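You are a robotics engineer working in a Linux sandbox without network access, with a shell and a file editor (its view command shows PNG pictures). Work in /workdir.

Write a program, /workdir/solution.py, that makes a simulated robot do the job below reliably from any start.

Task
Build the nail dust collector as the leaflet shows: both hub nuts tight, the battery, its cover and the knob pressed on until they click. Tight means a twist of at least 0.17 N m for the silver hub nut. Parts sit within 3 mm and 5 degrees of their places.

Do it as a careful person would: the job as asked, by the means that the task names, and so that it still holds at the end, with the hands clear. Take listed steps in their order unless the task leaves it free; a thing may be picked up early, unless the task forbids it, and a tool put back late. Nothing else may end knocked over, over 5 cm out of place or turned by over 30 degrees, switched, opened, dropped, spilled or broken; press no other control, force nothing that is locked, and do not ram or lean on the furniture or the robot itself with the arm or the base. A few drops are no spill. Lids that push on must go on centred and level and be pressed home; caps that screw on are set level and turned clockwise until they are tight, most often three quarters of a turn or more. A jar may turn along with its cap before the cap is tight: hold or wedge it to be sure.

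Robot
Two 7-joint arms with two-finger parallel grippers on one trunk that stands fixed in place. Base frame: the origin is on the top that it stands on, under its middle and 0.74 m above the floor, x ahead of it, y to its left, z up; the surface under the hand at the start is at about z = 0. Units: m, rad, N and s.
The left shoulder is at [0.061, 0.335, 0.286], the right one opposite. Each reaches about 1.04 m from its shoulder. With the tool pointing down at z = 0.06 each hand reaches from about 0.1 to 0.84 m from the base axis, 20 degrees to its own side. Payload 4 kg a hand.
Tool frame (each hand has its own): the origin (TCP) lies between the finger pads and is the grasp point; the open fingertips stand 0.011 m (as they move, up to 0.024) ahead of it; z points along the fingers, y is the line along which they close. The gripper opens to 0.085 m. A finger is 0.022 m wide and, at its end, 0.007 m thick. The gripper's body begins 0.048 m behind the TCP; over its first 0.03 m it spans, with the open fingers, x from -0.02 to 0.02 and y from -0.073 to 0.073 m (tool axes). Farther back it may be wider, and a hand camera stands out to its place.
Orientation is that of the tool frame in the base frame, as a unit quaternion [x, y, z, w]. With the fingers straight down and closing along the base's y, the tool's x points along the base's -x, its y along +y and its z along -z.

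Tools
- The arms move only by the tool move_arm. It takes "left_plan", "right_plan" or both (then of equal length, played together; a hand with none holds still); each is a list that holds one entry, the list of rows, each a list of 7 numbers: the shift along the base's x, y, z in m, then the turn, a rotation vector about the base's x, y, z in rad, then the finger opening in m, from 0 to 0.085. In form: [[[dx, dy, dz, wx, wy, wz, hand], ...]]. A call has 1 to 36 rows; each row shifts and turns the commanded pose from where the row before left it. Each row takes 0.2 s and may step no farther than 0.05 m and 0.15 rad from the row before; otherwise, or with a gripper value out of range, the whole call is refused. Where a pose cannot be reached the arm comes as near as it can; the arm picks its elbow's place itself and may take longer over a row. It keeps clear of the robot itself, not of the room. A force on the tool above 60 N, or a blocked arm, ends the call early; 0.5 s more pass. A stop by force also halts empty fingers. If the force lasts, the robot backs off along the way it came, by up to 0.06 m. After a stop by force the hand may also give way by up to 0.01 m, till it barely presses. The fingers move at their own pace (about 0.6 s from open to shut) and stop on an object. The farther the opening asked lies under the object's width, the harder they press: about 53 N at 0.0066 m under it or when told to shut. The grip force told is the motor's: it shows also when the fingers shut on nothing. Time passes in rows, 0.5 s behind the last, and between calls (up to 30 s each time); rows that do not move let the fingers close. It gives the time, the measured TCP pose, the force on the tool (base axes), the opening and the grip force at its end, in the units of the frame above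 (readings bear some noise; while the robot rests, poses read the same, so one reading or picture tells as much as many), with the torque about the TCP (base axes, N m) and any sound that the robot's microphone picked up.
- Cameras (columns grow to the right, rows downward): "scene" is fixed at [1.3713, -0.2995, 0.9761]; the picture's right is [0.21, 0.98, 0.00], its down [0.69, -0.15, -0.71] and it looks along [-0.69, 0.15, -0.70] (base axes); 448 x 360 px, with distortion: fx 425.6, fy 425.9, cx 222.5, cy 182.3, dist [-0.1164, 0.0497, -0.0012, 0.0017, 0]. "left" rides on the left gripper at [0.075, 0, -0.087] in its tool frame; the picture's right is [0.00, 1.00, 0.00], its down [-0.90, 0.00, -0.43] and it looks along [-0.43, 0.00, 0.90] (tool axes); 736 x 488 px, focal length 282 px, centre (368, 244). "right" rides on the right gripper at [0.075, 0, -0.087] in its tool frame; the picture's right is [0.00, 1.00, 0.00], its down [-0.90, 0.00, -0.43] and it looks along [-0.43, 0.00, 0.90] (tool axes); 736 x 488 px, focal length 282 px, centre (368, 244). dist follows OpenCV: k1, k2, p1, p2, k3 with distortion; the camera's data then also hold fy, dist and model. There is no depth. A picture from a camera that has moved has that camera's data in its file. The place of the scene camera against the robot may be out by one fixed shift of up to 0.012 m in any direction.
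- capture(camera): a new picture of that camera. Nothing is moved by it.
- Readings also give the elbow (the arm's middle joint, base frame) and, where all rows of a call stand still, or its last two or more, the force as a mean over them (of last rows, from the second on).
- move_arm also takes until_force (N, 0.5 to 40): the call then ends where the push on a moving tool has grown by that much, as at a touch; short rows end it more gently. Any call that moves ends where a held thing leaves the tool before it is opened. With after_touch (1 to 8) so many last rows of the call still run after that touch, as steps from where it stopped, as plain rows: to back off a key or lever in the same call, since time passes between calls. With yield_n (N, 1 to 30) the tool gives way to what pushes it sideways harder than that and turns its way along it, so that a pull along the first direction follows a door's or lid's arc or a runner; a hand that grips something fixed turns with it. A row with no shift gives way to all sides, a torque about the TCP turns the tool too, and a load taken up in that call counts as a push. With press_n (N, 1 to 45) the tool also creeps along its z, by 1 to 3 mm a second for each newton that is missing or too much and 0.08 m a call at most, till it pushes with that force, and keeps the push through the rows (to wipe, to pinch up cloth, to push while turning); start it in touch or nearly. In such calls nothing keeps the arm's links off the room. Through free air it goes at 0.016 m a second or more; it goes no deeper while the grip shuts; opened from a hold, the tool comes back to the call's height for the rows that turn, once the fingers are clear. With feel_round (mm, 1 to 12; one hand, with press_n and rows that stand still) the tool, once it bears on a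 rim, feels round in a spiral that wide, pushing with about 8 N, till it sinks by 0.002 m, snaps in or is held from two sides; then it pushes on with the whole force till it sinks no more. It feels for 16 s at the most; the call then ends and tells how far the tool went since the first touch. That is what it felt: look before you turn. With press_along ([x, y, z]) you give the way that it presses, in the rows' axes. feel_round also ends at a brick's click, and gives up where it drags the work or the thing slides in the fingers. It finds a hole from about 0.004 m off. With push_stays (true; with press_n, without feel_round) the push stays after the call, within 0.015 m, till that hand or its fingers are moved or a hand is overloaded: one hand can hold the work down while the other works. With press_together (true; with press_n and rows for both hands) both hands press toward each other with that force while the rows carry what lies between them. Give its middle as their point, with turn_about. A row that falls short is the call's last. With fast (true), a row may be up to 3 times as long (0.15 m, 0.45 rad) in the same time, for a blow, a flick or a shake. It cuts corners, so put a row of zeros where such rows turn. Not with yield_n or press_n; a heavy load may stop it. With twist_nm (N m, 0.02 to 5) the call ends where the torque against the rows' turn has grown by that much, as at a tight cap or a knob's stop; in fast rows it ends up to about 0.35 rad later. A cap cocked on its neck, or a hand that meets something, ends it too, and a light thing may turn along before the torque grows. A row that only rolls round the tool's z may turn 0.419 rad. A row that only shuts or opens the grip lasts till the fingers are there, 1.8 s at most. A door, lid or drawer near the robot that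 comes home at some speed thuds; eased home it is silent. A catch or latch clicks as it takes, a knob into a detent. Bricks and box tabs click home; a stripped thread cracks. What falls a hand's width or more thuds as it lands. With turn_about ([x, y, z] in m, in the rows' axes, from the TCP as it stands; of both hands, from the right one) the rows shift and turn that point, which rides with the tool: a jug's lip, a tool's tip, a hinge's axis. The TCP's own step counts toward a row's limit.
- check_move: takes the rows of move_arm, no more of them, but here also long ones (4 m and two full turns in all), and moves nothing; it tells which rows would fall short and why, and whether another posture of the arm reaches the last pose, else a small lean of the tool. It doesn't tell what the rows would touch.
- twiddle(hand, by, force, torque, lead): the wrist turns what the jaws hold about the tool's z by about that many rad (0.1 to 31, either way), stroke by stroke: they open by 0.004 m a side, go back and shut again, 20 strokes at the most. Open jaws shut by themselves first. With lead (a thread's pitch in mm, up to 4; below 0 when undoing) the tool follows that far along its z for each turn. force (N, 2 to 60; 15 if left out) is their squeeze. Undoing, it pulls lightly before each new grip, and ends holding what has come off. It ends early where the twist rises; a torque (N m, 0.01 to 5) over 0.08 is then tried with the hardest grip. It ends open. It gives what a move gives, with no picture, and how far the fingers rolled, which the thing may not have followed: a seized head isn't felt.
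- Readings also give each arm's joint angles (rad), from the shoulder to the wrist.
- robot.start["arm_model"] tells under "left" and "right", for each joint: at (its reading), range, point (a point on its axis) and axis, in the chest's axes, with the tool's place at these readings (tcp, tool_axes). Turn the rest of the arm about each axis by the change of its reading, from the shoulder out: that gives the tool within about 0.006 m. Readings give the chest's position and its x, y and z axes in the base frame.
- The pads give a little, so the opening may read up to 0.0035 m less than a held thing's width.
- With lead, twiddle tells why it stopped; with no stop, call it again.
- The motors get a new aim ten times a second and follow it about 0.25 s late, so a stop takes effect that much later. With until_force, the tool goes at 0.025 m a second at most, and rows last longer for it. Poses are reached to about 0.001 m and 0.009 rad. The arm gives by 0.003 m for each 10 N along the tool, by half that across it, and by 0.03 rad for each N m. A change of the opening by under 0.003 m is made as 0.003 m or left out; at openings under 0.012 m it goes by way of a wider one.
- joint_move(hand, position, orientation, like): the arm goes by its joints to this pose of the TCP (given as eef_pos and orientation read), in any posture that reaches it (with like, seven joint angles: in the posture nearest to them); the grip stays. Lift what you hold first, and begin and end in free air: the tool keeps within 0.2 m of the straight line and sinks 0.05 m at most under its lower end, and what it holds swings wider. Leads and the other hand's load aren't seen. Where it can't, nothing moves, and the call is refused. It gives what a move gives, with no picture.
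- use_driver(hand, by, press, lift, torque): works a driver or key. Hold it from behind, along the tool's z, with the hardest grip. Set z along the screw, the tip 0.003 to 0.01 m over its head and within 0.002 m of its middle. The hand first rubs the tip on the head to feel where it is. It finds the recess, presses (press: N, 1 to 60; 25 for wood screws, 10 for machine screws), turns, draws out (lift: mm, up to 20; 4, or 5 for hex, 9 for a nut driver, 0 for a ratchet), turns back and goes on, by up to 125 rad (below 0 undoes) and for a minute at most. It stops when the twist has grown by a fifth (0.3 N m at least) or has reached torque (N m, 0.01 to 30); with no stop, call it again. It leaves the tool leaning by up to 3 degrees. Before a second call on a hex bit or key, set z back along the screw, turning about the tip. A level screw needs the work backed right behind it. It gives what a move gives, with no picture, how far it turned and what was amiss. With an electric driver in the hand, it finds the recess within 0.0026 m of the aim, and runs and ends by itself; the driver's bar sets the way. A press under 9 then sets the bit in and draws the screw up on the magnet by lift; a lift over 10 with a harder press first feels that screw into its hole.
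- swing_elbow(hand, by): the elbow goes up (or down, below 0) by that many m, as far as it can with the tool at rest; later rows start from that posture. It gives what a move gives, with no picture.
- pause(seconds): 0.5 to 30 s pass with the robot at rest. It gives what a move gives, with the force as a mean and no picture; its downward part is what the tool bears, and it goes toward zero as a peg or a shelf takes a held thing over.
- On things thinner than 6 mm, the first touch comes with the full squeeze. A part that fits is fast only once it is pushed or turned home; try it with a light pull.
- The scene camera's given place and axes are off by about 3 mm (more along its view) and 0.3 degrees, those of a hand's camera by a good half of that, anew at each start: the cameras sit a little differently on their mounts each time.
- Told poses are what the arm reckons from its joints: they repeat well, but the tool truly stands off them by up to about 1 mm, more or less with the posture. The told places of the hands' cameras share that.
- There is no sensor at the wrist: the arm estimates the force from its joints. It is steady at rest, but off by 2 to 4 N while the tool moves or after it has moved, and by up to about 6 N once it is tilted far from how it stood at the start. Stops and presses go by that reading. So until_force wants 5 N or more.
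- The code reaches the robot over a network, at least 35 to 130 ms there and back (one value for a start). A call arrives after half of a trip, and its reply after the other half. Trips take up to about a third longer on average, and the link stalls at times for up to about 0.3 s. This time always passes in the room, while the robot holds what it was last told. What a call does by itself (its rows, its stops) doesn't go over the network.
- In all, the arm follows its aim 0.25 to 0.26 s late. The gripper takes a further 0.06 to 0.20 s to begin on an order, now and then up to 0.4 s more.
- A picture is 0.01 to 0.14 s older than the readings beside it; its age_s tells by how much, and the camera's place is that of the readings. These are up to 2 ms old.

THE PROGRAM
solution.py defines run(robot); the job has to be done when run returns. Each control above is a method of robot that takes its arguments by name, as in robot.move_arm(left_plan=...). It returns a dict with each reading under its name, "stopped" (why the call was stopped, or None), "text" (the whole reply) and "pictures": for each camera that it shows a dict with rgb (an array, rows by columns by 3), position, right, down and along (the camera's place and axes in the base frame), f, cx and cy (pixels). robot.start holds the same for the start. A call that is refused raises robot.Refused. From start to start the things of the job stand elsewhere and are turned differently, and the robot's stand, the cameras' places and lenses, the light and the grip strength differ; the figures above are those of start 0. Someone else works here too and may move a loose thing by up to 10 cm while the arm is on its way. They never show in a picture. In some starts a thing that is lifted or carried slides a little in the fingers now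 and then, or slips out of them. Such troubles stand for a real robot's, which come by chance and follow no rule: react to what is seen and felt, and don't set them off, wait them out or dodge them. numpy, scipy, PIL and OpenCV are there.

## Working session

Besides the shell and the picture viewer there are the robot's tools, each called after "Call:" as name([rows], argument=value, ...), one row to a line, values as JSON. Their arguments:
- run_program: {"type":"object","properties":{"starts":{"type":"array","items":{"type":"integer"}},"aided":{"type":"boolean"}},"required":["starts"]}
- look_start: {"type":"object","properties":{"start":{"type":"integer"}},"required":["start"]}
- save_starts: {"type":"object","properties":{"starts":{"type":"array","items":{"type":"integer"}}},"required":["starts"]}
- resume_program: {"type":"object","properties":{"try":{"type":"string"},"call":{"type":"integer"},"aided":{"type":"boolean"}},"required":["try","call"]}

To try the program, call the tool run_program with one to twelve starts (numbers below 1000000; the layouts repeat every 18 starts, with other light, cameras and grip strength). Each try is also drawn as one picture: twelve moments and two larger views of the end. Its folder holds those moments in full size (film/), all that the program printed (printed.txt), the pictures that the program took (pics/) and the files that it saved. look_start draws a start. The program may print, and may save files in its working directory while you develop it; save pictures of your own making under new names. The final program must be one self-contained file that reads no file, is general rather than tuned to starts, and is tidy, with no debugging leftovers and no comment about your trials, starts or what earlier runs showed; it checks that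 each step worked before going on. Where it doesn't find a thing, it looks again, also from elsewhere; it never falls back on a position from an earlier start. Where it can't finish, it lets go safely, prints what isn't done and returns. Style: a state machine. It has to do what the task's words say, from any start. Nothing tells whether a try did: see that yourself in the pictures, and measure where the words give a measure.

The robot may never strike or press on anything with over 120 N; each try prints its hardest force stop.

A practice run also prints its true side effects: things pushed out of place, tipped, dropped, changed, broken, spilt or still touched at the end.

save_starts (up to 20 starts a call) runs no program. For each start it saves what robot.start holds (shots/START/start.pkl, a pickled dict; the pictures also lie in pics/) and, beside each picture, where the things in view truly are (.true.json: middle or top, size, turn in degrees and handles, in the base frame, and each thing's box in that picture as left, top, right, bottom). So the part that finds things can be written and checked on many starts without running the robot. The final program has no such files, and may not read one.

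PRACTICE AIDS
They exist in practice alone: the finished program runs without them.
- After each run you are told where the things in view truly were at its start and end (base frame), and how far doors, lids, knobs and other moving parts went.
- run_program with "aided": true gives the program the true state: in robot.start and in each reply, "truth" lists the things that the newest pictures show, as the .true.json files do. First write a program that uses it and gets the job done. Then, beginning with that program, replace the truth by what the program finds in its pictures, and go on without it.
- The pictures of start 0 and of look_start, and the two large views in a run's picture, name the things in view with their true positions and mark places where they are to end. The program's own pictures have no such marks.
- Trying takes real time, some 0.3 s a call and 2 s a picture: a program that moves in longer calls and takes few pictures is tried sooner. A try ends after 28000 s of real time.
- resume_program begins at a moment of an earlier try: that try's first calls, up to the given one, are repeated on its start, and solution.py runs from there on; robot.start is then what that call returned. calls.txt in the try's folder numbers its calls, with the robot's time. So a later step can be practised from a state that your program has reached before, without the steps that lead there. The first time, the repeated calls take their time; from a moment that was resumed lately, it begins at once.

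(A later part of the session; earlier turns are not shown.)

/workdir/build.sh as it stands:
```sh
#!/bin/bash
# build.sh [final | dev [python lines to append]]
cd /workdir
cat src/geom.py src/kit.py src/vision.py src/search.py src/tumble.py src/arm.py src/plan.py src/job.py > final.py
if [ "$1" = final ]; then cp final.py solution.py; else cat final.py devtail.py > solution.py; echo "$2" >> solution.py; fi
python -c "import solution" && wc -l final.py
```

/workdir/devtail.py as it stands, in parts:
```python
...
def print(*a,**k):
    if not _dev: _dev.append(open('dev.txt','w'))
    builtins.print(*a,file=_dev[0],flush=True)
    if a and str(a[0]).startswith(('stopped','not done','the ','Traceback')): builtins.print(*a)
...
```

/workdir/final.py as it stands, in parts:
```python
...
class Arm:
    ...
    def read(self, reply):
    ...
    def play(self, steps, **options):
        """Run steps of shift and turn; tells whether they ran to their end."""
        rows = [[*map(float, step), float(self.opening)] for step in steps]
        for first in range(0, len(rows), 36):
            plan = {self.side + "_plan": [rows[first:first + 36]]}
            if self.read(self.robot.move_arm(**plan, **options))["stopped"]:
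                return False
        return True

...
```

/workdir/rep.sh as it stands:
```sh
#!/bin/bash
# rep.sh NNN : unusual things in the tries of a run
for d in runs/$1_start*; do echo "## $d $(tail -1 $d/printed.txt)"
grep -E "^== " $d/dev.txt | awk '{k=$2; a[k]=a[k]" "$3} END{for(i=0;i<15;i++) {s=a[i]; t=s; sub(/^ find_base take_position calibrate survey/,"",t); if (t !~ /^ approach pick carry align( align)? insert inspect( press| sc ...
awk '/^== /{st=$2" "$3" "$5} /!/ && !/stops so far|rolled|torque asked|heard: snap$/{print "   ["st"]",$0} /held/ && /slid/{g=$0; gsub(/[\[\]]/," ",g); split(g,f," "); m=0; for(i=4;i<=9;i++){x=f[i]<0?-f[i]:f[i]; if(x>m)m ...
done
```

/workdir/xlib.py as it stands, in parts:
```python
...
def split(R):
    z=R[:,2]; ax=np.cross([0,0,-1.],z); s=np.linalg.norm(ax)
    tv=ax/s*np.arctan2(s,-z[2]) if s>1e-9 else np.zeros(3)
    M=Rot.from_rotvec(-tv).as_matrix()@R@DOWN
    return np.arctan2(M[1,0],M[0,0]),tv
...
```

Call:
run_program(starts=[64,65,66,67,68,69,70,71,72,73,74,75])

```text
start 64: the program ran to its end; ended at 1097 s after 493 calls; force stops 0; side effects: none; picture: runs/034_start64/film.png
truly, at the start (base frame, m): dust collector base middle [0.485, -0.121, 0.029], turned 136.0 degrees; fan motor middle [0.477, 0.135, 0.037], turned 142.0 degrees; fan impeller middle [0.418, 0.053, 0.018], turned 136.0 degrees; pleated dust filter middle [0.334, -0.033, 0.021], turned 136.0 degrees; fan motor middle [0.42, 0.191, 0.037], turned 127.0 degrees; fan impeller middle [0.339, 0.168, 0.018], turned -44.0 degrees; pleated dust filter middle [0.257, 0.043, 0.021], turned 136.0 degrees; fan shroud middle [0.61, -0.314, 0.046], turned 136.0 degrees; steel grille middle [0.76, -0.158, 0.018], turned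 136.0 degrees; wrist rest middle [0.687, -0.233, 0.048], turned 136.0 degrees; silver hub nut middle [0.651, -0.098, 0.014], turned 15.0 degrees; silver hub nut middle [0.566, -0.009, 0.014], turned -5.0 degrees; orange battery pack middle [0.659, -0.023, 0.02], turned 136.0 degrees; battery cover middle [0.577, 0.058, 0.015], turned 136.0 degrees; speed knob middle [0.502, 0.04, 0.016], turned 105.0 degrees; dust collector leaflet middle [0.293, -0.303, 0.133], turned 127.0 degrees
truly, at the end (base frame, m): dust collector base middle [0.486, -0.121, 0.029], turned 136.0 degrees; fan motor middle [0.514, -0.156, 0.049], turned 136.0 degrees; fan impeller middle [0.514, -0.155, 0.056], turned 137.0 degrees; pleated dust filter middle [0.515, -0.155, 0.095], turned 135.0 degrees; fan motor middle [0.45, -0.093, 0.049], turned 137.0 degrees; fan impeller middle [0.45, -0.094, 0.056], turned -43.0 degrees; pleated dust filter middle [0.451, -0.093, 0.095], turned 136.0 degrees; fan shroud middle [0.483, -0.124, 0.072], turned 136.0 degrees; steel grille middle [0.483, -0.124, 0.113], turned 135.0 degrees; wrist rest middle [0.432, -0.175, 0.074], turned 135.0 degrees; silver hub nut middle [0.45, -0.093, 0.072], turned 1.0 degrees; silver hub nut middle [0.514, -0.156, 0.072], turned -23.0 degrees; orange battery pack middle [0.565, -0.098, 0.032], turned 135.0 degrees; battery cover middle [0.565, -0.098, 0.041], turned 135.0 degrees; speed knob middle [0.493, -0.028, 0.042], turned 105.0 degrees; dust collector leaflet middle [0.293, -0.303, 0.133], turned 127.0 degrees
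the dust collector is built
done 14 real 1939

start 65: the program ran to its end; ended at 1195 s after 537 calls; force stops 1, the hardest at 60 N; side effects: none; picture: runs/034_start65/film.png
truly, at the start (base frame, m): dust collector base middle [0.487, -0.107, 0.029], turned 135.0 degrees; fan motor middle [0.481, 0.149, 0.037], turned 141.0 degrees; fan impeller middle [0.421, 0.067, 0.018], turned 135.0 degrees; pleated dust filter middle [0.336, -0.018, 0.021], turned 135.0 degrees; fan motor middle [0.434, 0.201, 0.037], turned 81.0 degrees; fan impeller middle [0.346, 0.168, 0.018], turned -158.0 degrees; pleated dust filter middle [0.259, 0.059, 0.021], turned 135.0 degrees; fan shroud middle [0.61, -0.301, 0.046], turned 135.0 degrees; steel grille middle [0.761, -0.147, 0.018], turned 135.0 degrees; wrist rest middle [0.687, -0.221, 0.048], turned 135.0 degrees; silver hub nut middle [0.633, -0.06, 0.014], turned 135.0 degrees; silver hub nut middle [0.59, -0.018, 0.014], turned 135.0 degrees; orange battery pack middle [0.661, -0.01, 0.02], turned 135.0 degrees; battery cover middle [0.58, 0.071, 0.015], turned 135.0 degrees; speed knob middle [0.536, 0.034, 0.016], turned 135.0 degrees; dust collector leaflet middle [0.3, -0.254, 0.133], turned 134.0 degrees
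truly, at the end (base frame, m): dust collector base middle [0.487, -0.107, 0.029], turned 135.0 degrees; fan motor middle [0.452, -0.079, 0.049], turned 136.0 degrees; fan impeller middle [0.514, -0.142, 0.056], turned 134.0 degrees; pleated dust filter middle [0.516, -0.142, 0.095], turned 135.0 degrees; fan motor middle [0.515, -0.142, 0.049], turned 46.0 degrees; fan impeller middle [0.451, -0.08, 0.056], turned -160.0 degrees; pleated dust filter middle [0.452, -0.079, 0.095], turned 135.0 degrees; fan shroud middle [0.484, -0.111, 0.072], turned 135.0 degrees; steel grille middle [0.484, -0.11, 0.113], turned 135.0 degrees; wrist rest middle [0.433, -0.161, 0.074], turned 135.0 degrees; silver hub nut middle [0.452, -0.079, 0.072], turned 121.0 degrees; orange battery pack middle [0.566, -0.085, 0.032], turned 135.0 degrees; battery cover middle [0.566, -0.085, 0.041], turned 135.0 degrees; speed knob middle [0.495, -0.014, 0.042], turned 136.0 degrees; dust collector leaflet middle [0.3, -0.254, 0.133], turned 134.0 degrees; dust collector board middle [0.531, -0.063, 0.004], turned 135.0 degrees
the dust collector is built
done 14 real 2078

start 66: the program ran to its end; ended at 1152 s after 532 calls; force stops 1, the hardest at 60 N; side effects: none; picture: runs/034_start66/film.png
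truly, at the start (base frame, m): dust collector base middle [0.498, -0.12, 0.029], turned 135.0 degrees; fan motor middle [0.493, 0.136, 0.037], turned 141.0 degrees; fan impeller middle [0.433, 0.055, 0.018], turned 135.0 degrees; pleated dust filter middle [0.348, -0.03, 0.021], turned 135.0 degrees; fan motor middle [0.436, 0.193, 0.037], turned 126.0 degrees; fan impeller middle [0.327, 0.154, 0.018], turned 19.0 degrees; pleated dust filter middle [0.271, 0.047, 0.021], turned 135.0 degrees; fan shroud middle [0.621, -0.314, 0.046], turned 135.0 degrees; steel grille middle [0.772, -0.16, 0.018], turned 135.0 degrees; wrist rest middle [0.698, -0.234, 0.048], turned 135.0 degrees; silver hub nut middle [0.645, -0.072, 0.014], turned 135.0 degrees; silver hub nut middle [0.602, -0.03, 0.014], turned 135.0 degrees; orange battery pack middle [0.673, -0.023, 0.02], turned 135.0 degrees; battery cover middle [0.592, 0.058, 0.015], turned 135.0 degrees; speed knob middle [0.548, 0.022, 0.016], turned 135.0 degrees; dust collector leaflet middle [0.28, -0.25, 0.133], turned 142.0 degrees
truly, at the end (base frame, m): dust collector base middle [0.498, -0.119, 0.029], turned 135.0 degrees; fan motor middle [0.526, -0.155, 0.049], turned 135.0 degrees; fan impeller middle [0.526, -0.155, 0.056], turned 136.0 degrees; pleated dust filter middle [0.526, -0.154, 0.095], turned 135.0 degrees; fan motor middle [0.463, -0.091, 0.049], turned 136.0 degrees; fan impeller middle [0.464, -0.091, 0.056], turned 19.0 degrees; pleated dust filter middle [0.464, -0.091, 0.095], turned 135.0 degrees; fan shroud middle [0.495, -0.122, 0.072], turned 135.0 degrees; steel grille middle [0.495, -0.123, 0.113], turned 135.0 degrees; wrist rest middle [0.445, -0.173, 0.074], turned 135.0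 degrees; silver hub nut middle [0.463, -0.091, 0.072], turned 121.0 degrees; silver hub nut middle [0.526, -0.155, 0.072], turned 122.0 degrees; orange battery pack middle [0.578, -0.097, 0.032], turned 135.0 degrees; battery cover middle [0.578, -0.097, 0.041], turned 135.0 degrees; speed knob middle [0.507, -0.026, 0.042], turned 135.0 degrees; dust collector leaflet middle [0.28, -0.25, 0.133], turned 142.0 degrees
the dust collector is built
done 14 real 1982

start 67: the program ran to its end; ended at 1125 s after 473 calls; force stops 0; side effects: none; picture: runs/034_start67/film.png
truly, at the start (base frame, m): dust collector base middle [0.575, 0.118, 0.029], turned -178.0 degrees; fan motor middle [0.383, 0.287, 0.037], turned -172.0 degrees; fan impeller middle [0.402, 0.188, 0.018], turned -178.0 degrees; pleated dust filter middle [0.407, 0.068, 0.021], turned -178.0 degrees; fan motor middle [0.278, 0.274, 0.037], turned -46.0 degrees; fan impeller middle [0.25, 0.195, 0.018], turned 178.0 degrees; pleated dust filter middle [0.299, 0.064, 0.021], turned -178.0 degrees; fan shroud middle [0.801, 0.077, 0.046], turned -178.0 degrees; steel grille middle [0.791, 0.292, 0.018], turned -178.0 degrees; wrist rest middle [0.795, 0.187, 0.048], turned -178.0 degrees; silver hub nut middle [0.64, 0.257, 0.014], turned -178.0 degrees; silver hub nut middle [0.58, 0.255, 0.014], turned -178.0 degrees; orange battery pack middle [0.623, 0.312, 0.02], turned -178.0 degrees; battery cover middle [0.508, 0.307, 0.015], turned -178.0 degrees; speed knob middle [0.505, 0.25, 0.016], turned -178.0 degrees; dust collector leaflet middle [0.555, -0.168, 0.133], turned -171.0 degrees
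truly, at the end (base frame, m): dust collector base middle [0.576, 0.118, 0.029], turned -178.0 degrees; pleated dust filter middle [0.621, 0.114, 0.095], turned -178.0 degrees; pleated dust filter middle [0.532, 0.11, 0.095], turned -178.0 degrees; fan shroud middle [0.576, 0.113, 0.072], turned -178.0 degrees; steel grille middle [0.576, 0.113, 0.113], turned -178.0 degrees; wrist rest middle [0.579, 0.042, 0.074], turned -178.0 degrees; battery cover middle [0.613, 0.191, 0.041], turned -178.0 degrees; speed knob middle [0.513, 0.187, 0.042], turned -177.0 degrees; dust collector leaflet middle [0.555, -0.168, 0.133], turned -171.0 degrees; dust collector board middle [0.573, 0.18, 0.004], turned -178.0 degrees
the dust collector is built
done 14 real 1977

start 68: the program ran to its end; ended at 1206 s after 551 calls; force stops 0; side effects: none; picture: runs/034_start68/film.png
truly, at the start (base frame, m): dust collector base middle [0.515, -0.117, 0.029], turned 1.0 degrees; fan motor middle [0.702, -0.291, 0.037], turned 7.0 degrees; fan impeller middle [0.686, -0.192, 0.018], turned 1.0 degrees; pleated dust filter middle [0.684, -0.072, 0.021], turned 1.0 degrees; fan motor middle [0.818, -0.294, 0.037], turned 126.0 degrees; fan impeller middle [0.802, -0.166, 0.018], turned 87.0 degrees; pleated dust filter middle [0.792, -0.07, 0.021], turned 1.0 degrees; fan shroud middle [0.29, -0.069, 0.046], turned 1.0 degrees; steel grille middle [0.295, -0.285, 0.018], turned 1.0 degrees; wrist rest middle [0.294, -0.18, 0.048], turned 1.0 degrees; silver hub nut middle [0.446, -0.255, 0.014], turned 1.0 degrees; silver hub nut middle [0.506, -0.254, 0.014], turned 1.0 degrees; orange battery pack middle [0.462, -0.309, 0.02], turned 1.0 degrees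; battery cover middle [0.577, -0.308, 0.015], turned 1.0 degrees; speed knob middle [0.581, -0.251, 0.016], turned 1.0 degrees; dust collector leaflet middle [0.52, 0.165, 0.133], turned -8.0 degrees
truly, at the end (base frame, m): dust collector base middle [0.515, -0.117, 0.029], turned 1.0 degrees; fan motor middle [0.47, -0.112, 0.049], turned 2.0 degrees; fan impeller middle [0.471, -0.112, 0.056], turned 1.0 degrees; pleated dust filter middle [0.471, -0.111, 0.095], turned 1.0 degrees; fan motor middle [0.56, -0.111, 0.049], turned 91.0 degrees; pleated dust filter middle [0.56, -0.11, 0.095], turned 0.0 degrees; fan shroud middle [0.515, -0.111, 0.072], turned 1.0 degrees; steel grille middle [0.515, -0.111, 0.113], turned 1.0 degrees; wrist rest middle [0.514, -0.041, 0.074], turned 1.0 degrees; silver hub nut middle [0.56, -0.111, 0.072], turned -18.0 degrees; silver hub nut middle [0.47, -0.112, 0.072], turned -14.0 degrees; orange battery pack middle [0.476, -0.189, 0.032], turned 1.0 degrees; battery cover middle [0.476, -0.189, 0.041], turned 1.0 degrees; speed knob middle [0.576, -0.188, 0.042], turned 1.0 degrees; dust collector leaflet middle [0.52, 0.165, 0.133], turned -8.0 degrees; dust collector board middle [0.516, -0.179, 0.004], turned 1.0 degrees
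the motor slipped out
the dust collector is built
done 14 real 2029

start 69: the program ran to its end; ended at 1138 s after 495 calls; force stops 0; side effects: none; picture: runs/034_start69/film.png
truly, at the start (base frame, m): dust collector base middle [0.503, -0.114, 0.029], turned 136.0 degrees; fan motor middle [0.495, 0.142, 0.037], turned 142.0 degrees; fan impeller middle [0.435, 0.06, 0.018], turned 136.0 degrees; pleated dust filter middle [0.351, -0.026, 0.021], turned 136.0 degrees; fan motor middle [0.397, 0.238, 0.037], turned 1.0 degrees; fan impeller middle [0.36, 0.134, 0.018], turned 156.0 degrees; pleated dust filter middle [0.274, 0.05, 0.021], turned 136.0 degrees; fan shroud middle [0.628, -0.306, 0.046], turned 136.0 degrees; steel grille middle [0.778, -0.151, 0.018], turned 136.0 degrees; wrist rest middle [0.704, -0.226, 0.048], turned 136.0 degrees; silver hub nut middle [0.649, -0.065, 0.014], turned 136.0 degrees; silver hub nut middle [0.579, -0.011, 0.014], turned 148.0 degrees; orange battery pack middle [0.676, -0.015, 0.02], turned 136.0 degrees; battery cover middle [0.594, 0.065, 0.015], turned 136.0 degrees; speed knob middle [0.525, 0.05, 0.016], turned -26.0 degrees; dust collector leaflet middle [0.289, -0.288, 0.133], turned 125.0 degrees
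truly, at the end (base frame, m): dust collector base middle [0.503, -0.114, 0.029], turned 136.0 degrees; fan motor middle [0.532, -0.148, 0.049], turned 137.0 degrees; fan impeller middle [0.531, -0.148, 0.056], turned 136.0 degrees; pleated dust filter middle [0.532, -0.148, 0.095], turned 136.0 degrees; fan motor middle [0.468, -0.086, 0.049], turned -44.0 degrees; fan impeller middle [0.468, -0.086, 0.056], turned 155.0 degrees; pleated dust filter middle [0.469, -0.086, 0.095], turned 136.0 degrees; fan shroud middle [0.5, -0.117, 0.072], turned 136.0 degrees; steel grille middle [0.5, -0.117, 0.113], turned 136.0 degrees; wrist rest middle [0.45, -0.168, 0.074], turned 135.0 degrees; silver hub nut middle [0.468, -0.086, 0.072], turned 120.0 degrees; silver hub nut middle [0.532, -0.148, 0.072], turned 127.0 degrees; orange battery pack middle [0.582, -0.09, 0.032], turned 136.0 degrees; battery cover middle [0.582, -0.09, 0.041], turned 136.0 degrees; speed knob middle [0.511, -0.02, 0.042], turned -26.0 degrees; dust collector leaflet middle [0.289, -0.288, 0.133], turned 125.0 degrees
the dust collector is built
done 14 real 2046

start 70: the program ran to its end; ended at 1196 s after 558 calls; force stops 0; side effects: none; picture: runs/034_start70/film.png
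truly, at the start (base frame, m): dust collector base middle [0.497, -0.115, 0.029], turned 136.0 degrees; fan motor middle [0.485, 0.141, 0.037], turned 142.0 degrees; fan impeller middle [0.427, 0.058, 0.018], turned 136.0 degrees; pleated dust filter middle [0.344, -0.029, 0.021], turned 136.0 degrees; fan motor middle [0.427, 0.196, 0.037], turned 127.0 degrees; fan impeller middle [0.33, 0.171, 0.018], turned -52.0 degrees; pleated dust filter middle [0.266, 0.045, 0.021], turned 136.0 degrees; fan shroud middle [0.625, -0.306, 0.046], turned 136.0 degrees; steel grille middle [0.772, -0.148, 0.018], turned 136.0 degrees; wrist rest middle [0.7, -0.224, 0.048], turned 136.0 degrees; silver hub nut middle [0.642, -0.064, 0.014], turned 136.0 degrees; silver hub nut middle [0.598, -0.023, 0.014], turned 136.0 degrees; orange battery pack middle [0.669, -0.014, 0.02], turned 136.0 degrees; battery cover middle [0.586, 0.065, 0.015], turned 136.0 degrees; speed knob middle [0.517, 0.05, 0.016], turned 65.0 degrees; dust collector leaflet middle [0.34, -0.328, 0.133], turned 136.0 degrees
truly, at the end (base frame, m): dust collector base middle [0.497, -0.115, 0.029], turned 136.0 degrees; fan motor middle [0.526, -0.149, 0.049], turned 137.0 degrees; fan impeller middle [0.526, -0.149, 0.056], turned 136.0 degrees; pleated dust filter middle [0.527, -0.149, 0.095], turned 137.0 degrees; fan motor middle [0.462, -0.088, 0.049], turned 138.0 degrees; fan impeller middle [0.461, -0.088, 0.056], turned -52.0 degrees; pleated dust filter middle [0.462, -0.088, 0.095], turned 137.0 degrees; fan shroud middle [0.494, -0.119, 0.072], turned 137.0 degrees; steel grille middle [0.494, -0.118, 0.113], turned 136.0 degrees; wrist rest middle [0.445, -0.17, 0.074], turned 136.0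 degrees; silver hub nut middle [0.462, -0.088, 0.072], turned 122.0 degrees; silver hub nut middle [0.526, -0.149, 0.072], turned 121.0 degrees; orange battery pack middle [0.576, -0.09, 0.032], turned 136.0 degrees; battery cover middle [0.576, -0.09, 0.041], turned 136.0 degrees; speed knob middle [0.503, -0.021, 0.042], turned 66.0 degrees; dust collector leaflet middle [0.34, -0.328, 0.133], turned 136.0 degrees
the motor slipped out
the battery slipped out
the dust collector is built
done 14 real 2111

start 71: the program ran to its end; ended at 1189 s after 542 calls; force stops 0; side effects: none; picture: runs/034_start71/film.png
truly, at the start (base frame, m): dust collector base middle [0.57, 0.118, 0.029], turned 180.0 degrees; fan motor middle [0.385, 0.295, 0.037], turned -174.0 degrees; fan impeller middle [0.4, 0.195, 0.018], turned 180.0 degrees; pleated dust filter middle [0.4, 0.075, 0.021], turned 180.0 degrees; fan motor middle [0.305, 0.295, 0.037], turned 171.0 degrees; fan impeller middle [0.242, 0.176, 0.018], turned -84.0 degrees; pleated dust filter middle [0.292, 0.075, 0.021], turned 180.0 degrees; fan shroud middle [0.794, 0.068, 0.046], turned 180.0 degrees; steel grille middle [0.792, 0.284, 0.018], turned 180.0 degrees; wrist rest middle [0.792, 0.179, 0.048], turned 180.0 degrees; silver hub nut middle [0.64, 0.255, 0.014], turned 180.0 degrees; silver hub nut middle [0.58, 0.255, 0.014], turned 180.0 degrees; orange battery pack middle [0.625, 0.31, 0.02], turned 180.0 degrees; battery cover middle [0.51, 0.31, 0.015], turned 180.0 degrees; speed knob middle [0.505, 0.253, 0.016], turned 180.0 degrees; dust collector leaflet middle [0.525, -0.155, 0.133], turned 171.0 degrees
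truly, at the end (base frame, m): dust collector base middle [0.571, 0.118, 0.029], turned 180.0 degrees; pleated dust filter middle [0.616, 0.113, 0.095], turned 180.0 degrees; pleated dust filter middle [0.527, 0.112, 0.095], turned 180.0 degrees; fan shroud middle [0.571, 0.112, 0.072], turned 180.0 degrees; steel grille middle [0.57, 0.112, 0.113], turned 180.0 degrees; wrist rest middle [0.57, 0.042, 0.074], turned 180.0 degrees; battery cover middle [0.611, 0.19, 0.041], turned 180.0 degrees; speed knob middle [0.511, 0.19, 0.042], turned -180.0 degrees; dust collector leaflet middle [0.525, -0.155, 0.133], turned 171.0 degrees; dust collector board middle [0.57, 0.18, 0.004], turned 180.0 degrees
the dust collector is built
done 14 real 2038

start 72: the program ran to its end; ended at 1183 s after 528 calls; force stops 0; side effects: none; picture: runs/034_start72/film.png
truly, at the start (base frame, m): dust collector base middle [0.495, -0.11, 0.029], turned 137.0 degrees; fan motor middle [0.483, 0.145, 0.037], turned 143.0 degrees; fan impeller middle [0.425, 0.062, 0.018], turned 137.0 degrees; pleated dust filter middle [0.342, -0.025, 0.021], turned 137.0 degrees; fan motor middle [0.424, 0.2, 0.037], turned 128.0 degrees; fan impeller middle [0.348, 0.134, 0.018], turned 157.0 degrees; pleated dust filter middle [0.264, 0.049, 0.021], turned 137.0 degrees; fan shroud middle [0.624, -0.301, 0.046], turned 137.0 degrees; steel grille middle [0.771, -0.142, 0.018], turned 137.0 degrees; wrist rest middle [0.699, -0.218, 0.048], turned 137.0 degrees; silver hub nut middle [0.64, -0.059, 0.014], turned 137.0 degrees; silver hub nut middle [0.57, -0.002, 0.014], turned 119.0 degrees; orange battery pack middle [0.667, -0.009, 0.02], turned 137.0 degrees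; battery cover middle [0.584, 0.07, 0.015], turned 137.0 degrees; speed knob middle [0.52, 0.06, 0.016], turned -57.0 degrees; dust collector leaflet middle [0.226, -0.218, 0.133], turned 132.0 degrees
truly, at the end (base frame, m): dust collector base middle [0.496, -0.11, 0.029], turned 137.0 degrees; fan motor middle [0.525, -0.145, 0.049], turned 138.0 degrees; fan impeller middle [0.524, -0.145, 0.056], turned 136.0 degrees; pleated dust filter middle [0.525, -0.144, 0.095], turned 137.0 degrees; fan motor middle [0.46, -0.083, 0.049], turned 138.0 degrees; fan impeller middle [0.459, -0.083, 0.056], turned 157.0 degrees; pleated dust filter middle [0.46, -0.082, 0.095], turned 137.0 degrees; fan shroud middle [0.492, -0.114, 0.072], turned 137.0 degrees; steel grille middle [0.492, -0.113, 0.113], turned 136.0 degrees; wrist rest middle [0.443, -0.166, 0.074], turned 137.0 degrees; silver hub nut middle [0.525, -0.145, 0.072], turned 107.0 degrees; orange battery pack middle [0.574, -0.085, 0.032], turned 137.0 degrees; battery cover middle [0.574, -0.085, 0.041], turned 137.0 degrees; speed knob middle [0.502, -0.017, 0.042], turned -57.0 degrees; dust collector leaflet middle [0.226, -0.218, 0.133], turned 132.0 degrees; dust collector board middle [0.538, -0.065, 0.004], turned 137.0 degrees
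the dust collector is built
done 14 real 2072

start 73: the program ran to its end; ended at 1124 s after 505 calls; force stops 0; side effects: none; picture: runs/034_start73/film.png
truly, at the start (base frame, m): dust collector base middle [0.512, -0.12, 0.029], turned 2.0 degrees; fan motor middle [0.703, -0.291, 0.037], turned 8.0 degrees; fan impeller middle [0.684, -0.192, 0.018], turned 2.0 degrees; pleated dust filter middle [0.68, -0.072, 0.021], turned 2.0 degrees; fan motor middle [0.82, -0.272, 0.037], turned 62.0 degrees; fan impeller middle [0.808, -0.191, 0.018], turned 152.0 degrees; pleated dust filter middle [0.788, -0.068, 0.021], turned 2.0 degrees; fan shroud middle [0.286, -0.078, 0.046], turned 2.0 degrees; steel grille middle [0.295, -0.293, 0.018], turned 2.0 degrees; wrist rest middle [0.292, -0.188, 0.048], turned 2.0 degrees; silver hub nut middle [0.446, -0.259, 0.014], turned 2.0 degrees; silver hub nut middle [0.506, -0.258, 0.014], turned 2.0 degrees; orange battery pack middle [0.463, -0.314, 0.02], turned 2.0 degrees; battery cover middle [0.578, -0.31, 0.015], turned 2.0 degrees; speed knob middle [0.581, -0.253, 0.016], turned 2.0 degrees; dust collector leaflet middle [0.552, 0.155, 0.133], turned 2.0 degrees
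truly, at the end (base frame, m): dust collector base middle [0.512, -0.12, 0.029], turned 2.0 degrees; fan motor middle [0.468, -0.116, 0.049], turned 2.0 degrees; fan impeller middle [0.468, -0.116, 0.056], turned 3.0 degrees; pleated dust filter middle [0.468, -0.116, 0.095], turned 2.0 degrees; pleated dust filter middle [0.557, -0.114, 0.095], turned 2.0 degrees; fan shroud middle [0.512, -0.115, 0.072], turned 2.0 degrees; steel grille middle [0.512, -0.115, 0.113], turned 2.0 degrees; wrist rest middle [0.51, -0.044, 0.074], turned 2.0 degrees; silver hub nut middle [0.557, -0.114, 0.072], turned -30.0 degrees; silver hub nut middle [0.468, -0.116, 0.072], turned -16.0 degrees; orange battery pack middle [0.475, -0.193, 0.032], turned 2.0 degrees; battery cover middle [0.475, -0.193, 0.041], turned 2.0 degrees; speed knob middle [0.575, -0.19, 0.042], turned 2.0 degrees; dust collector leaflet middle [0.552, 0.155, 0.133], turned 2.0 degrees; dust collector board middle [0.514, -0.182, 0.004], turned 2.0 degrees
the hub nut slipped out
the dust collector is built
done 14 real 1944

start 74: the program ran to its end; ended at 1159 s after 518 calls; force stops 0; side effects: none; picture: runs/034_start74/film.png
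truly, at the start (base frame, m): dust collector base middle [0.57, 0.118, 0.029], turned 180.0 degrees; fan motor middle [0.385, 0.295, 0.037], turned -174.0 degrees; fan impeller middle [0.4, 0.195, 0.018], turned 180.0 degrees; pleated dust filter middle [0.4, 0.075, 0.021], turned 180.0 degrees; fan motor middle [0.323, 0.29, 0.037], turned -134.0 degrees; fan impeller middle [0.295, 0.195, 0.018], turned -160.0 degrees; pleated dust filter middle [0.292, 0.075, 0.021], turned 180.0 degrees; fan shroud middle [0.794, 0.068, 0.046], turned 180.0 degrees; steel grille middle [0.792, 0.284, 0.018], turned 180.0 degrees; wrist rest middle [0.792, 0.179, 0.048], turned 180.0 degrees; silver hub nut middle [0.656, 0.244, 0.014], turned 161.0 degrees; silver hub nut middle [0.58, 0.255, 0.014], turned 180.0 degrees; orange battery pack middle [0.625, 0.31, 0.02], turned 180.0 degrees; battery cover middle [0.51, 0.31, 0.015], turned 180.0 degrees; speed knob middle [0.505, 0.253, 0.016], turned 180.0 degrees; dust collector leaflet middle [0.603, -0.165, 0.133], turned 177.0 degrees
truly, at the end (base frame, m): dust collector base middle [0.57, 0.118, 0.029], turned 180.0 degrees; pleated dust filter middle [0.614, 0.113, 0.095], turned -180.0 degrees; pleated dust filter middle [0.526, 0.113, 0.095], turned 180.0 degrees; fan shroud middle [0.57, 0.113, 0.072], turned 180.0 degrees; steel grille middle [0.57, 0.112, 0.113], turned 180.0 degrees; wrist rest middle [0.57, 0.042, 0.074], turned 180.0 degrees; battery cover middle [0.61, 0.19, 0.041], turned 180.0 degrees; speed knob middle [0.51, 0.19, 0.042], turned -180.0 degrees; dust collector leaflet middle [0.603, -0.165, 0.133], turned 177.0 degrees; dust collector board middle [0.57, 0.18, 0.004], turned 180.0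 degrees
the dust collector is built
done 14 real 1970

start 75: the program ran to its end; ended at 1173 s after 503 calls; force stops 0; side effects: none; picture: runs/034_start75/film.png
truly, at the start (base frame, m): dust collector base middle [0.57, 0.118, 0.029], turned 180.0 degrees; fan motor middle [0.385, 0.295, 0.037], turned -174.0 degrees; fan impeller middle [0.4, 0.195, 0.018], turned 180.0 degrees; pleated dust filter middle [0.4, 0.075, 0.021], turned 180.0 degrees; fan motor middle [0.319, 0.28, 0.037], turned 154.0 degrees; fan impeller middle [0.295, 0.195, 0.018], turned -160.0 degrees; pleated dust filter middle [0.292, 0.075, 0.021], turned 180.0 degrees; fan shroud middle [0.794, 0.068, 0.046], turned 180.0 degrees; steel grille middle [0.792, 0.284, 0.018], turned 180.0 degrees; wrist rest middle [0.792, 0.179, 0.048], turned 180.0 degrees; silver hub nut middle [0.669, 0.251, 0.014], turned 75.0 degrees; silver hub nut middle [0.58, 0.255, 0.014], turned 180.0 degrees; orange battery pack middle [0.625, 0.31, 0.02], turned 180.0 degrees; battery cover middle [0.51, 0.31, 0.015], turned 180.0 degrees; speed knob middle [0.472, 0.257, 0.016], turned -174.0 degrees; dust collector leaflet middle [0.501, -0.146, 0.133], turned -175.0 degrees
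truly, at the end (base frame, m): dust collector base middle [0.57, 0.118, 0.029], turned 180.0 degrees; pleated dust filter middle [0.615, 0.112, 0.095], turned -180.0 degrees; pleated dust filter middle [0.526, 0.112, 0.095], turned 180.0 degrees; fan shroud middle [0.571, 0.112, 0.072], turned -180.0 degrees; steel grille middle [0.57, 0.113, 0.113], turned -180.0 degrees; wrist rest middle [0.57, 0.042, 0.074], turned 180.0 degrees; battery cover middle [0.611, 0.19, 0.041], turned 180.0 degrees; speed knob middle [0.511, 0.19, 0.042], turned -174.0 degrees; dust collector leaflet middle [0.501, -0.146, 0.133], turned -175.0 degrees; dust collector board middle [0.57, 0.18, 0.004], turned 180.0 degrees
the dust collector is built
done 14 real 2013
```

```bash
cd /workdir; ./rep.sh 034 | cut -c1-200
```

```text
## runs/034_start64 done 14 real 1939
 [0 calibrate 6] fit base 0.38 [ 0.37 -1.8 -0. -0.02 0. ]
 [0 calibrate 6] fit base 0.23 [-1.32 0.17 0. -0.03 0. ]
 [0 calibrate 6] fit base 0.25 [-0.3 1.89 -0. -0.06 0. ]
 [0 calibrate 6] fit base 0.22 [ 1.34 -0.16 0. -0.04 0. ]
 [4 inspect 155] fit hub nut 0.49 [-0.95 -0.57 0. -0. 0. ]
 [6 inspect 247] fit battery 0.41 [0. 0.76 0. 0.08 0. ]
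 [13 inspect 471] fit wrist rest 0.41 [ 0.08 0.64 -0. -0.12 0. ]
## runs/034_start65 done 14 real 2078
   4  approach pick approach survey approach pick carry align insert inspect screw screw screw screw tick_off
 [0 calibrate 6] fit base 0.51 [-0.13 -0.59 -0.01 0.07 0.01]
 [0 calibrate 6] fit base 0.26 [1.84 0.3 0. 0.13 0. ]
 [0 calibrate 6] fit base 0.36 [ 0.3 0.63 -0.01 0.01 0. ]
 [0 calibrate 6] fit base 0.26 [-1.83 -0.2 0. 0.14 0. ]
 [4 approach 169] fit hub nut 0.21 [ 1.45 2.09 0. -0. 0. ]
 [6 inspect 300] fit battery 0.37 [-0.21 0.99 0. -0.04 0. ]
 [6 press 304] ! 321 stopped in row 2 (right hand): the force on the tool passed its limit at 60 N (the readings are from after the stop); the command
 [13 inspect 519] fit wrist rest 0.37 [0.12 0.93 0. 0.15 0. ]
## runs/034_start66 done 14 real 1982
 [0 calibrate 6] fit base 0.42 [ 0.57 -1.02 0. -0.16 0. ]
 [0 calibrate 6] fit base 0.26 [-0.39 0.06 0. 0.22 0. ]
 [0 calibrate 6] fit base 0.36 [-0.52 1.03 0. -0.23 0. ]
 [0 calibrate 6] fit base 0.26 [ 0.49 -0.08 -0. 0.21 0. ]
 [4 inspect 189] fit hub nut 0.48 [-0.84 -0.25 0. 0. 0. ]
 [5 inspect 236] fit hub nut 0.49 [-0.84 -0.19 0. -0. 0. ]
 [6 inspect 286] fit battery 0.35 [-0.01 0.76 0. 0.21 0. ]
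 [6 press 290] ! 306 stopped in row 3 (right hand): the force on the tool passed its limit at 60 N (the readings are from after the stop); the command
 [13 inspect 508] fit wrist rest 0.42 [ 0.07 0.47 -0. 0.07 0. ]
 [13 inspect 508] fit wrist rest 0.35 [-0.06 -0.21 0. 0.36 0. ]
 [13 inspect 508] fit wrist rest 0.44 [-0.01 0.25 -0. 0.12 0. ]
## runs/034_start67 done 14 real 1977
 [0 calibrate 6] fit base 0.41 [ 0.37 0. -0. 0.25 0. ]
 [0 calibrate 6] fit base 0.3 [ 1.96 -1.17 -0. 0.07 0. ]
 [0 calibrate 6] fit base 0.32 [-0.45 -0.36 -0. -0.18 0. ]
 [0 calibrate 6] fit base 0.3 [-1.96 1.23 -0. 0.07 0. ]
 [6 inspect 233] fit battery 0.49 [-0.02 0.2 0. -0.19 0. ]
 [6 inspect 233] fit battery 0.37 [-0.01 -0.94 0. -0.26 0. ]
 [6 inspect 233] fit battery 0.36 [-0.54 0.67 0. 0.13 0. ]
 [13 inspect 453] fit wrist rest 0.39 [-0.11 -0.62 -0. -0.35 0. ]
## runs/034_start68 done 14 real 2029
   0  find_base take_position calibrate survey approach pick carry recover inspect survey approach pick carry align insert inspect tick_off
   6  approach survey approach pick carry align insert inspect press tick_off
 [0 calibrate 6] fit base 0.45 [-0.73 -0.46 0.01 -0.16 0.01]
 [0 calibrate 6] fit base 0.31 [ 0.55 -2.68 -0. 0.04 0. ]
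 [0 calibrate 6] fit base 0.34 [-0.43 0.12 0.01 0.2 0. ]
 [0 calibrate 6] fit base 0.3 [-0.32 2.69 -0. 0.2 0. ]
 [0 carry 48] ! 49 stopped in row 18 (right hand): the held thing left the tool; the commanded pose is now the measured one
 [0 inspect 50] fit motor 0.49 [ 0.64 0.52 -0. 0.16 0. ]
 [0 inspect 50] fit motor 0.49 [-0.05 -0.08 0. 0.08 0. ]
 [0 inspect 50] fit motor 0.47 [ 0.68 -0.6 -0. -0.07 0. ]
 [3 align 157] held 0.77 slid [-0.61 0.04 -1.24] [-0. 1.92 -0. ]
 [6 approach 259] fit battery 0.28 [ 0.31 -1.5 -0. 1.75 0. ]
 [6 inspect 299] fit battery 0.49 [ 0.29 -0.4 0. -0.2 0. ]
 [6 inspect 299] fit battery 0.4 [-0.16 -1. 0. 0.19 0. ]
 [6 inspect 299] fit battery 0.47 [0.31 0.85 0. 0.08 0. ]
 [13 inspect 532] fit wrist rest 0.45 [-0.24 1.06 -0. 0.85 0. ]
## runs/034_start69 done 14 real 2046
 [0 calibrate 6] fit base 0.26 [ 2.53 1.04 0. -0.47 0. ]
 [0 calibrate 6] fit base 0.39 [ 0.72 0.17 -0.01 -0.2 0. ]
 [0 calibrate 6] fit base 0.26 [-2.49 -0.98 0. -0.52 0. ]
 [6 inspect 253] fit battery 0.41 [-0.04 0.89 0. 0.23 0. ]
 [13 inspect 475] fit wrist rest 0.39 [ 0.1 0.84 -0. -0.15 0. ]
## runs/034_start70 done 14 real 2111
   1  approach pick carry recover survey approach pick carry align align insert inspect tick_off
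   6  approach pick carry recover survey approach pick carry align insert inspect press tick_off
 [0 calibrate 6] fit base 0.38 [-0.03 -1.22 0.01 -0.33 0. ]
 [0 calibrate 6] fit base 0.31 [-0.2 -3.47 -0. -0.06 0. ]
 [0 calibrate 6] fit base 0.31 [-0.12 -1.56 0. -0.17 0. ]
 [0 calibrate 6] fit base 0.31 [ 0.21 3.39 0. -0.06 0. ]
 [1 carry 70] ! 71 stopped in row 10 (right hand): the held thing left the tool; the commanded pose is now the measured one
 [6 carry 272] ! 273 stopped in row 5 (right hand): the held thing left the tool; the commanded pose is now the measured one
 [6 inspect 310] fit battery 0.5 [-0.07 0.74 0. -0.1 0. ]
 [13 inspect 538] fit wrist rest 0.43 [ 0.06 0.88 -0. 0.09 0. ]
## runs/034_start71 done 14 real 2038
   6  approach pick approach survey approach pick carry align insert inspect press tick_off
 [0 calibrate 6] fit base 0.38 [ 2.69 -0.55 0. 0.01 0.01]
 [0 calibrate 6] fit base 0.54 [ 0.42 -0.13 -0.02 0.03 0. ]
 [0 calibrate 6] fit base 0.39 [-2.68 0.81 0. 0.14 0. ]
 [6 approach 252] fit battery 0.27 [-0.17 1.63 -0. -1.05 0. ]
 [13 inspect 523] fit wrist rest 0.48 [-0.13 -0.62 -0. 0.04 0. ]
## runs/034_start72 done 14 real 2072
 [0 calibrate 6] fit base 0.47 [-0.12 -1.47 0. 0.01 0. ]
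 [0 calibrate 6] fit base 0.32 [0.53 1.8 0. 0.12 0.01]
 [0 calibrate 6] fit base 0.35 [ 0.11 0.09 -0. -0.18 0. ]
 [0 calibrate 6] fit base 0.31 [-0.55 -1.77 -0. 0.04 0.01]
 [0 calibrate 6] fit base 0.8 [-2.61 2.26 0. -0.05 0. ]
 [4 inspect 187] fit hub nut 0.52 [-0.96 -0.26 0. -0. 0. ]
 [5 inspect 233] fit hub nut 0.48 [-0.62 -0.24 0. -0. 0. ]
 [6 inspect 278] fit battery 0.35 [-0.24 0.66 0. 0.05 0. ]
 [13 inspect 502] fit wrist rest 0.47 [ 0.04 0.44 -0. 0.15 0. ]
 [13 inspect 502] fit wrist rest 0.41 [0.05 0.97 0. 0.69 0. ]
 [13 inspect 502] fit wrist rest 0.51 [-0.04 0.5 -0. -0.01 0. ]
## runs/034_start73 done 14 real 1944
   5  approach pick carry recover survey approach pick carry align insert inspect screw screw screw screw tick_off
 [0 calibrate 6] fit base 0.29 [ 2.16 -1.59 0. -0.06 0. ]
 [0 calibrate 6] fit base 0.49 [ 0.61 -0.21 0.01 -0.11 0.01]
 [0 calibrate 6] fit base 0.29 [-2.18 1.59 0. -0.03 0. ]
 [1 align 75] held 0.77 slid [-1.04 -0.02 4.66] [-0.03 -2.24 0.04]
 [5 carry 185] ! 186 stopped in row 8 (right hand): the held thing left the tool; the commanded pose is now the measured one
 [6 inspect 274] fit battery 0.46 [ 0.1 -0.76 0. -0.07 0. ]
 [13 inspect 485] fit wrist rest 0.46 [-0.15 0.52 -0. 0.22 0. ]
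## runs/034_start74 done 14 real 1970
   0  find_base take_position calibrate survey approach survey approach pick carry align align insert inspect tick_off
 [0 calibrate 6] fit base 0.44 [-0.66 1.43 -0.01 -0.32 0. ]
 [0 calibrate 6] fit base 0.23 [3.98 1. 0. 0.09 0. ]
 [0 calibrate 6] fit base 0.31 [ 0.61 -2.02 -0. -0.15 0. ]
 [0 calibrate 6] fit base 0.22 [-3.97 -0.86 0. 0.03 0. ]
 [0 approach 52] fit motor 0.15 [-4.78 1.01 0. 2.03 0. ]
 [6 inspect 280] fit battery 0.45 [ 0.1 -0.34 0. 0.06 0. ]
 [6 inspect 280] fit battery 0.39 [-0.45 0.95 0. -0.09 0. ]
 [6 inspect 280] fit battery 0.33 [ 0.49 -0.59 0. 0.1 0. ]
 [13 inspect 498] fit wrist rest 0.42 [-0.15 -0.13 -0. -0.11 0. ]
## runs/034_start75 done 14 real 2013
 [0 calibrate 6] fit base 0.32 [ 2.61 -1.32 0. 0.06 0. ]
 [0 calibrate 6] fit base 0.44 [-0.49 -0.93 0. -0. 0. ]
 [0 calibrate 6] fit base 0.32 [-2.48 1.31 0. 0.3 0. ]
 [6 inspect 258] fit battery 0.52 [-0.21 0.18 0. 0.06 0. ]
 [6 inspect 258] fit battery 0.37 [-0.05 -0.93 0. -0.08 0. ]
 [6 inspect 258] fit battery 0.44 [ 0.59 1.02 0. -0.03 0. ]
 [13 inspect 484] fit wrist rest 0.51 [-0.07 -0.49 -0. -0.38 0. ]
```

View /workdir/runs/034_start67/film.png

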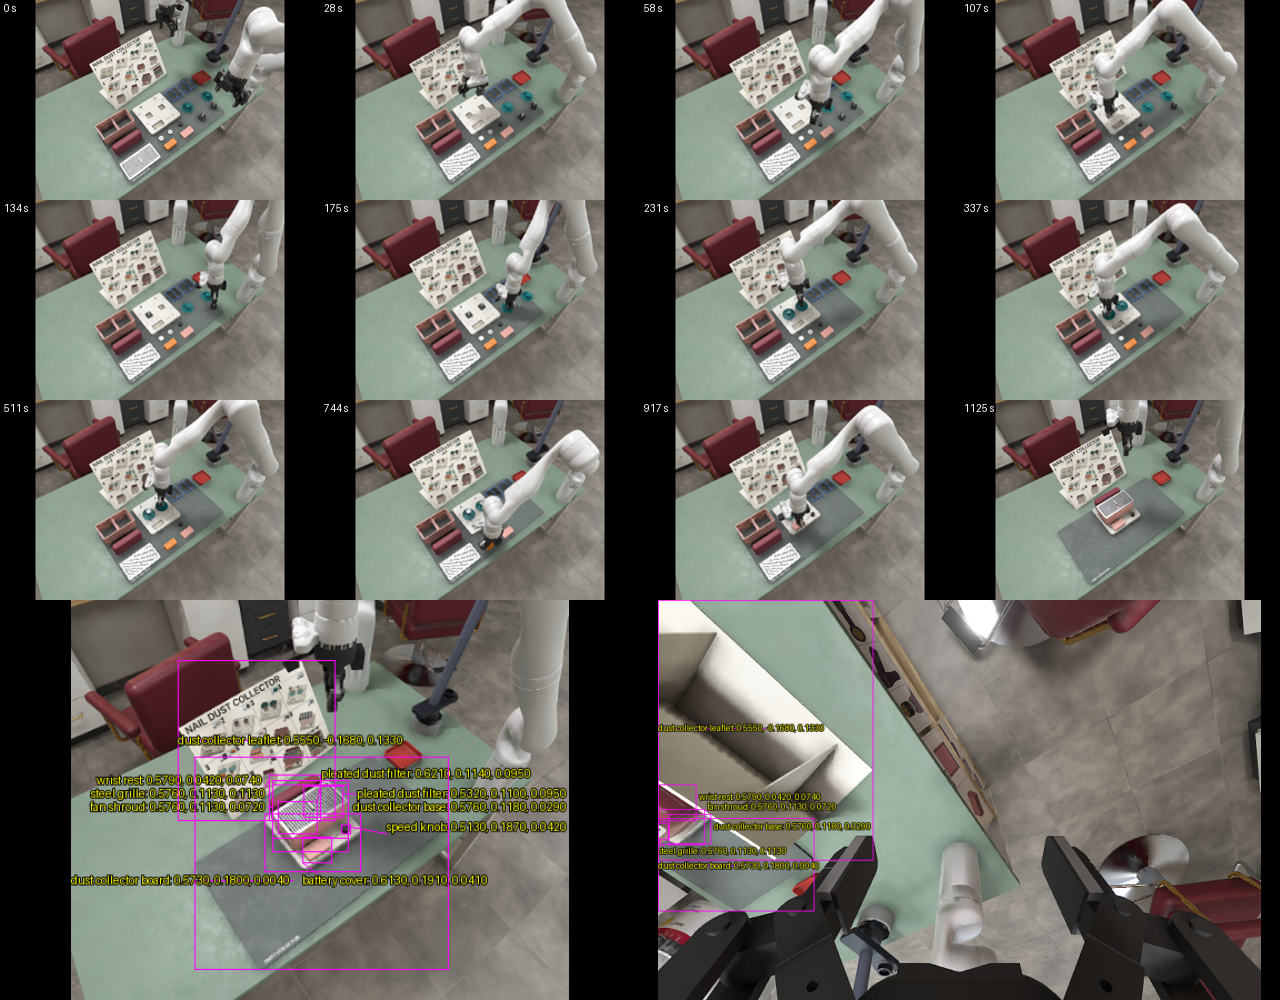

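```bash
cd /workdir; ./build.sh final; for s in 65 66; do echo "## $s"; n=$(grep -E "^== 6 press" runs/034_start$s/dev.txt | awk '{print $5}'); m=$(grep -E "^== 6 tick_off" runs/034_start$s/dev.txt | awk '{print $5}'); awk -v n=$n -v m=$m '/^--- /{c=$2} c>n+3&&c<=m&&/^--- |_eef_pos|_force:|heard|stopped/&&!/gripper_force/' runs/034_start$s/log.txt | sed -E "s/\{'(left|right)_plan'://; s/(left|right)_//; s/ move_arm//" | awk '/^---/{printf "\n%s",$2; next} {printf " %s",substr($0,1,44)}'; echo; done
python - <<'E'
import re,glob
for name,k in (('battery',6),('knob',7),('cover',8)):
    out=[]
    for d in sorted(glob.glob('runs/034_*')+glob.glob('runs/01[89]_*')):
        t=open(d+'/dev.txt').read(); a=re.search(rf'^== {k} press call (\d+)',t,re.M); b=re.search(rf'^== {k} tick_off call (\d+)',t,re.M)
        if not(a and b): continue
        F=[0]
        for blk in open(d+'/log.txt').read().split('--- ')[1:]:
            if int(a[1])<int(blk.split()[0])<=int(b[1]):
                f=re.search(r'(?:left|right)_force: \[(.*?)\]',blk)
                if 'snap' in blk: break
                if f: F.append(float(f[1].split(',')[2]))
        out.append(round(max(F)))
    print(name,sorted(out))
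E
```

```text
1601 final.py
## 65

308 eef_pos: [0.566, -0.084, 0.0741] force: [1.4, 0.1, 0.5] stopped in row 6 (right hand): the force on 
309 eef_pos: [0.5662, -0.084, 0.0741] force: [1.5, 0.2, -0.3] stopped in row 4 (right hand): the force on 
310 eef_pos: [0.5662, -0.084, 0.074] force: [0.6, 0.0, 2.6]
311 eef_pos: [0.5662, -0.084, 0.074] force: [-0.4, -0.7, 5.9]
312 eef_pos: [0.5662, -0.084, 0.0739] force: [-0.8, -0.2, 8.9]
313 eef_pos: [0.5662, -0.0839, 0.0737] force: [-1.8, -0.5, 11.6]
314 eef_pos: [0.5661, -0.0837, 0.0729] force: [-3.0, -1.0, 14.8]
315 eef_pos: [0.5661, -0.0836, 0.0727] force: [-3.5, -1.2, 16.7]
316 eef_pos: [0.566, -0.0836, 0.0723] force: [-2.7, -1.0, 18.9]
317 eef_pos: [0.566, -0.0836, 0.0722] force: [-3.4, -1.3, 20.9]
318 eef_pos: [0.566, -0.0836, 0.0718] force: [-4.5, -1.8, 24.3]
319 eef_pos: [0.5661, -0.0834, 0.0714] force: [-5.3, -2.3, 27.0]
320 eef_pos: [0.5659, -0.0835, 0.0713] force: [-4.6, -2.1, 28.8]
321 eef_pos: [0.5662, -0.0841, 0.0681] force: [0.0, 0.6, 1.2] heard: snap stopped in row 2 (right hand): the force on 
322 eef_pos: [0.5659, -0.084, 0.076] force: [1.6, 0.1, -2.9]
323 eef_pos: [0.5658, -0.0841, 0.0758] force: [1.7, 0.0, -2.8]
324 eef_pos: [0.5658, -0.0843, 0.079] force: [1.8, 0.7, -2.5]
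325 eef_pos: [0.5659, -0.0841, 0.079] force: [1.9, 0.5, -2.3]
326 eef_pos: [0.5663, -0.0842, 0.0681] force: [1.0, -0.3, -0.8] stopped in row 9 (right hand): the force on 
327 eef_pos: [0.5654, -0.0846, 0.098] force: [2.3, -0.3, -2.6]
## 66

294 eef_pos: [0.5774, -0.0969, 0.0737] force: [-0.6, 0.2, 0.2] stopped in row 6 (right hand): the force on 
295 eef_pos: [0.5774, -0.0968, 0.0737] force: [-0.5, 0.5, 0.3] stopped in row 4 (right hand): the force on 
296 eef_pos: [0.5777, -0.0967, 0.0737] force: [-1.3, 0.3, 2.9]
297 eef_pos: [0.5777, -0.0967, 0.0736] force: [-1.1, -0.1, 5.6]
298 eef_pos: [0.5777, -0.0967, 0.0736] force: [-2.2, -0.7, 8.9]
299 eef_pos: [0.5776, -0.0966, 0.0734] force: [-3.5, -1.2, 12.1]
300 eef_pos: [0.5778, -0.0964, 0.073] force: [-4.5, -1.9, 15.2]
301 eef_pos: [0.5777, -0.0964, 0.0728] force: [-3.8, -1.6, 16.6]
302 eef_pos: [0.5777, -0.0965, 0.0726] force: [-4.7, -1.3, 19.5]
303 eef_pos: [0.5775, -0.0965, 0.0724] force: [-3.9, -1.3, 22.3]
304 eef_pos: [0.5775, -0.0965, 0.0722] force: [-4.4, -1.5, 23.8]
305 eef_pos: [0.5774, -0.0965, 0.0719] force: [-4.4, -1.6, 26.2]
306 eef_pos: [0.577, -0.0968, 0.0678] force: [-1.5, 1.0, -0.9] heard: snap stopped in row 3 (right hand): the force on 
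307 eef_pos: [0.5774, -0.0968, 0.0754] force: [-1.9, 0.2, -1.3]
308 eef_pos: [0.5774, -0.0968, 0.0754] force: [-1.8, 0.2, -1.4]
309 eef_pos: [0.5775, -0.0967, 0.078] force: [-2.1, -0.5, -1.4]
310 eef_pos: [0.5774, -0.0967, 0.079] force: [-3.0, 0.1, -0.9]
311 eef_pos: [0.5772, -0.0972, 0.0679] force: [-2.7, -1.2, -0.7] stopped in row 9 (right hand): the force on 
312 eef_pos: [0.5768, -0.0971, 0.0976] force: [-1.3, 0.2, -0.1]
battery [18, 19, 20, 20, 20, 21, 21, 22, 22, 22, 22, 22, 23, 24, 24, 25, 26, 26, 29, 29, 30, 30, 30, 31, 31, 32, 33, 34, 34, 34, 34, 37]
knob [12, 12, 13, 14, 14, 14, 14, 14, 14, 16, 17, 18, 18, 19, 19, 20, 20, 20, 20, 21, 22, 22, 23, 23, 23, 23, 24, 24, 24, 25, 26, 27]
cover [12, 13, 13, 14, 15, 16, 16, 16, 16, 17, 17, 18, 18, 19, 20, 20, 20, 21, 21, 22, 22, 22, 22, 23, 23, 23, 23, 24, 24, 25, 26, 26]
```

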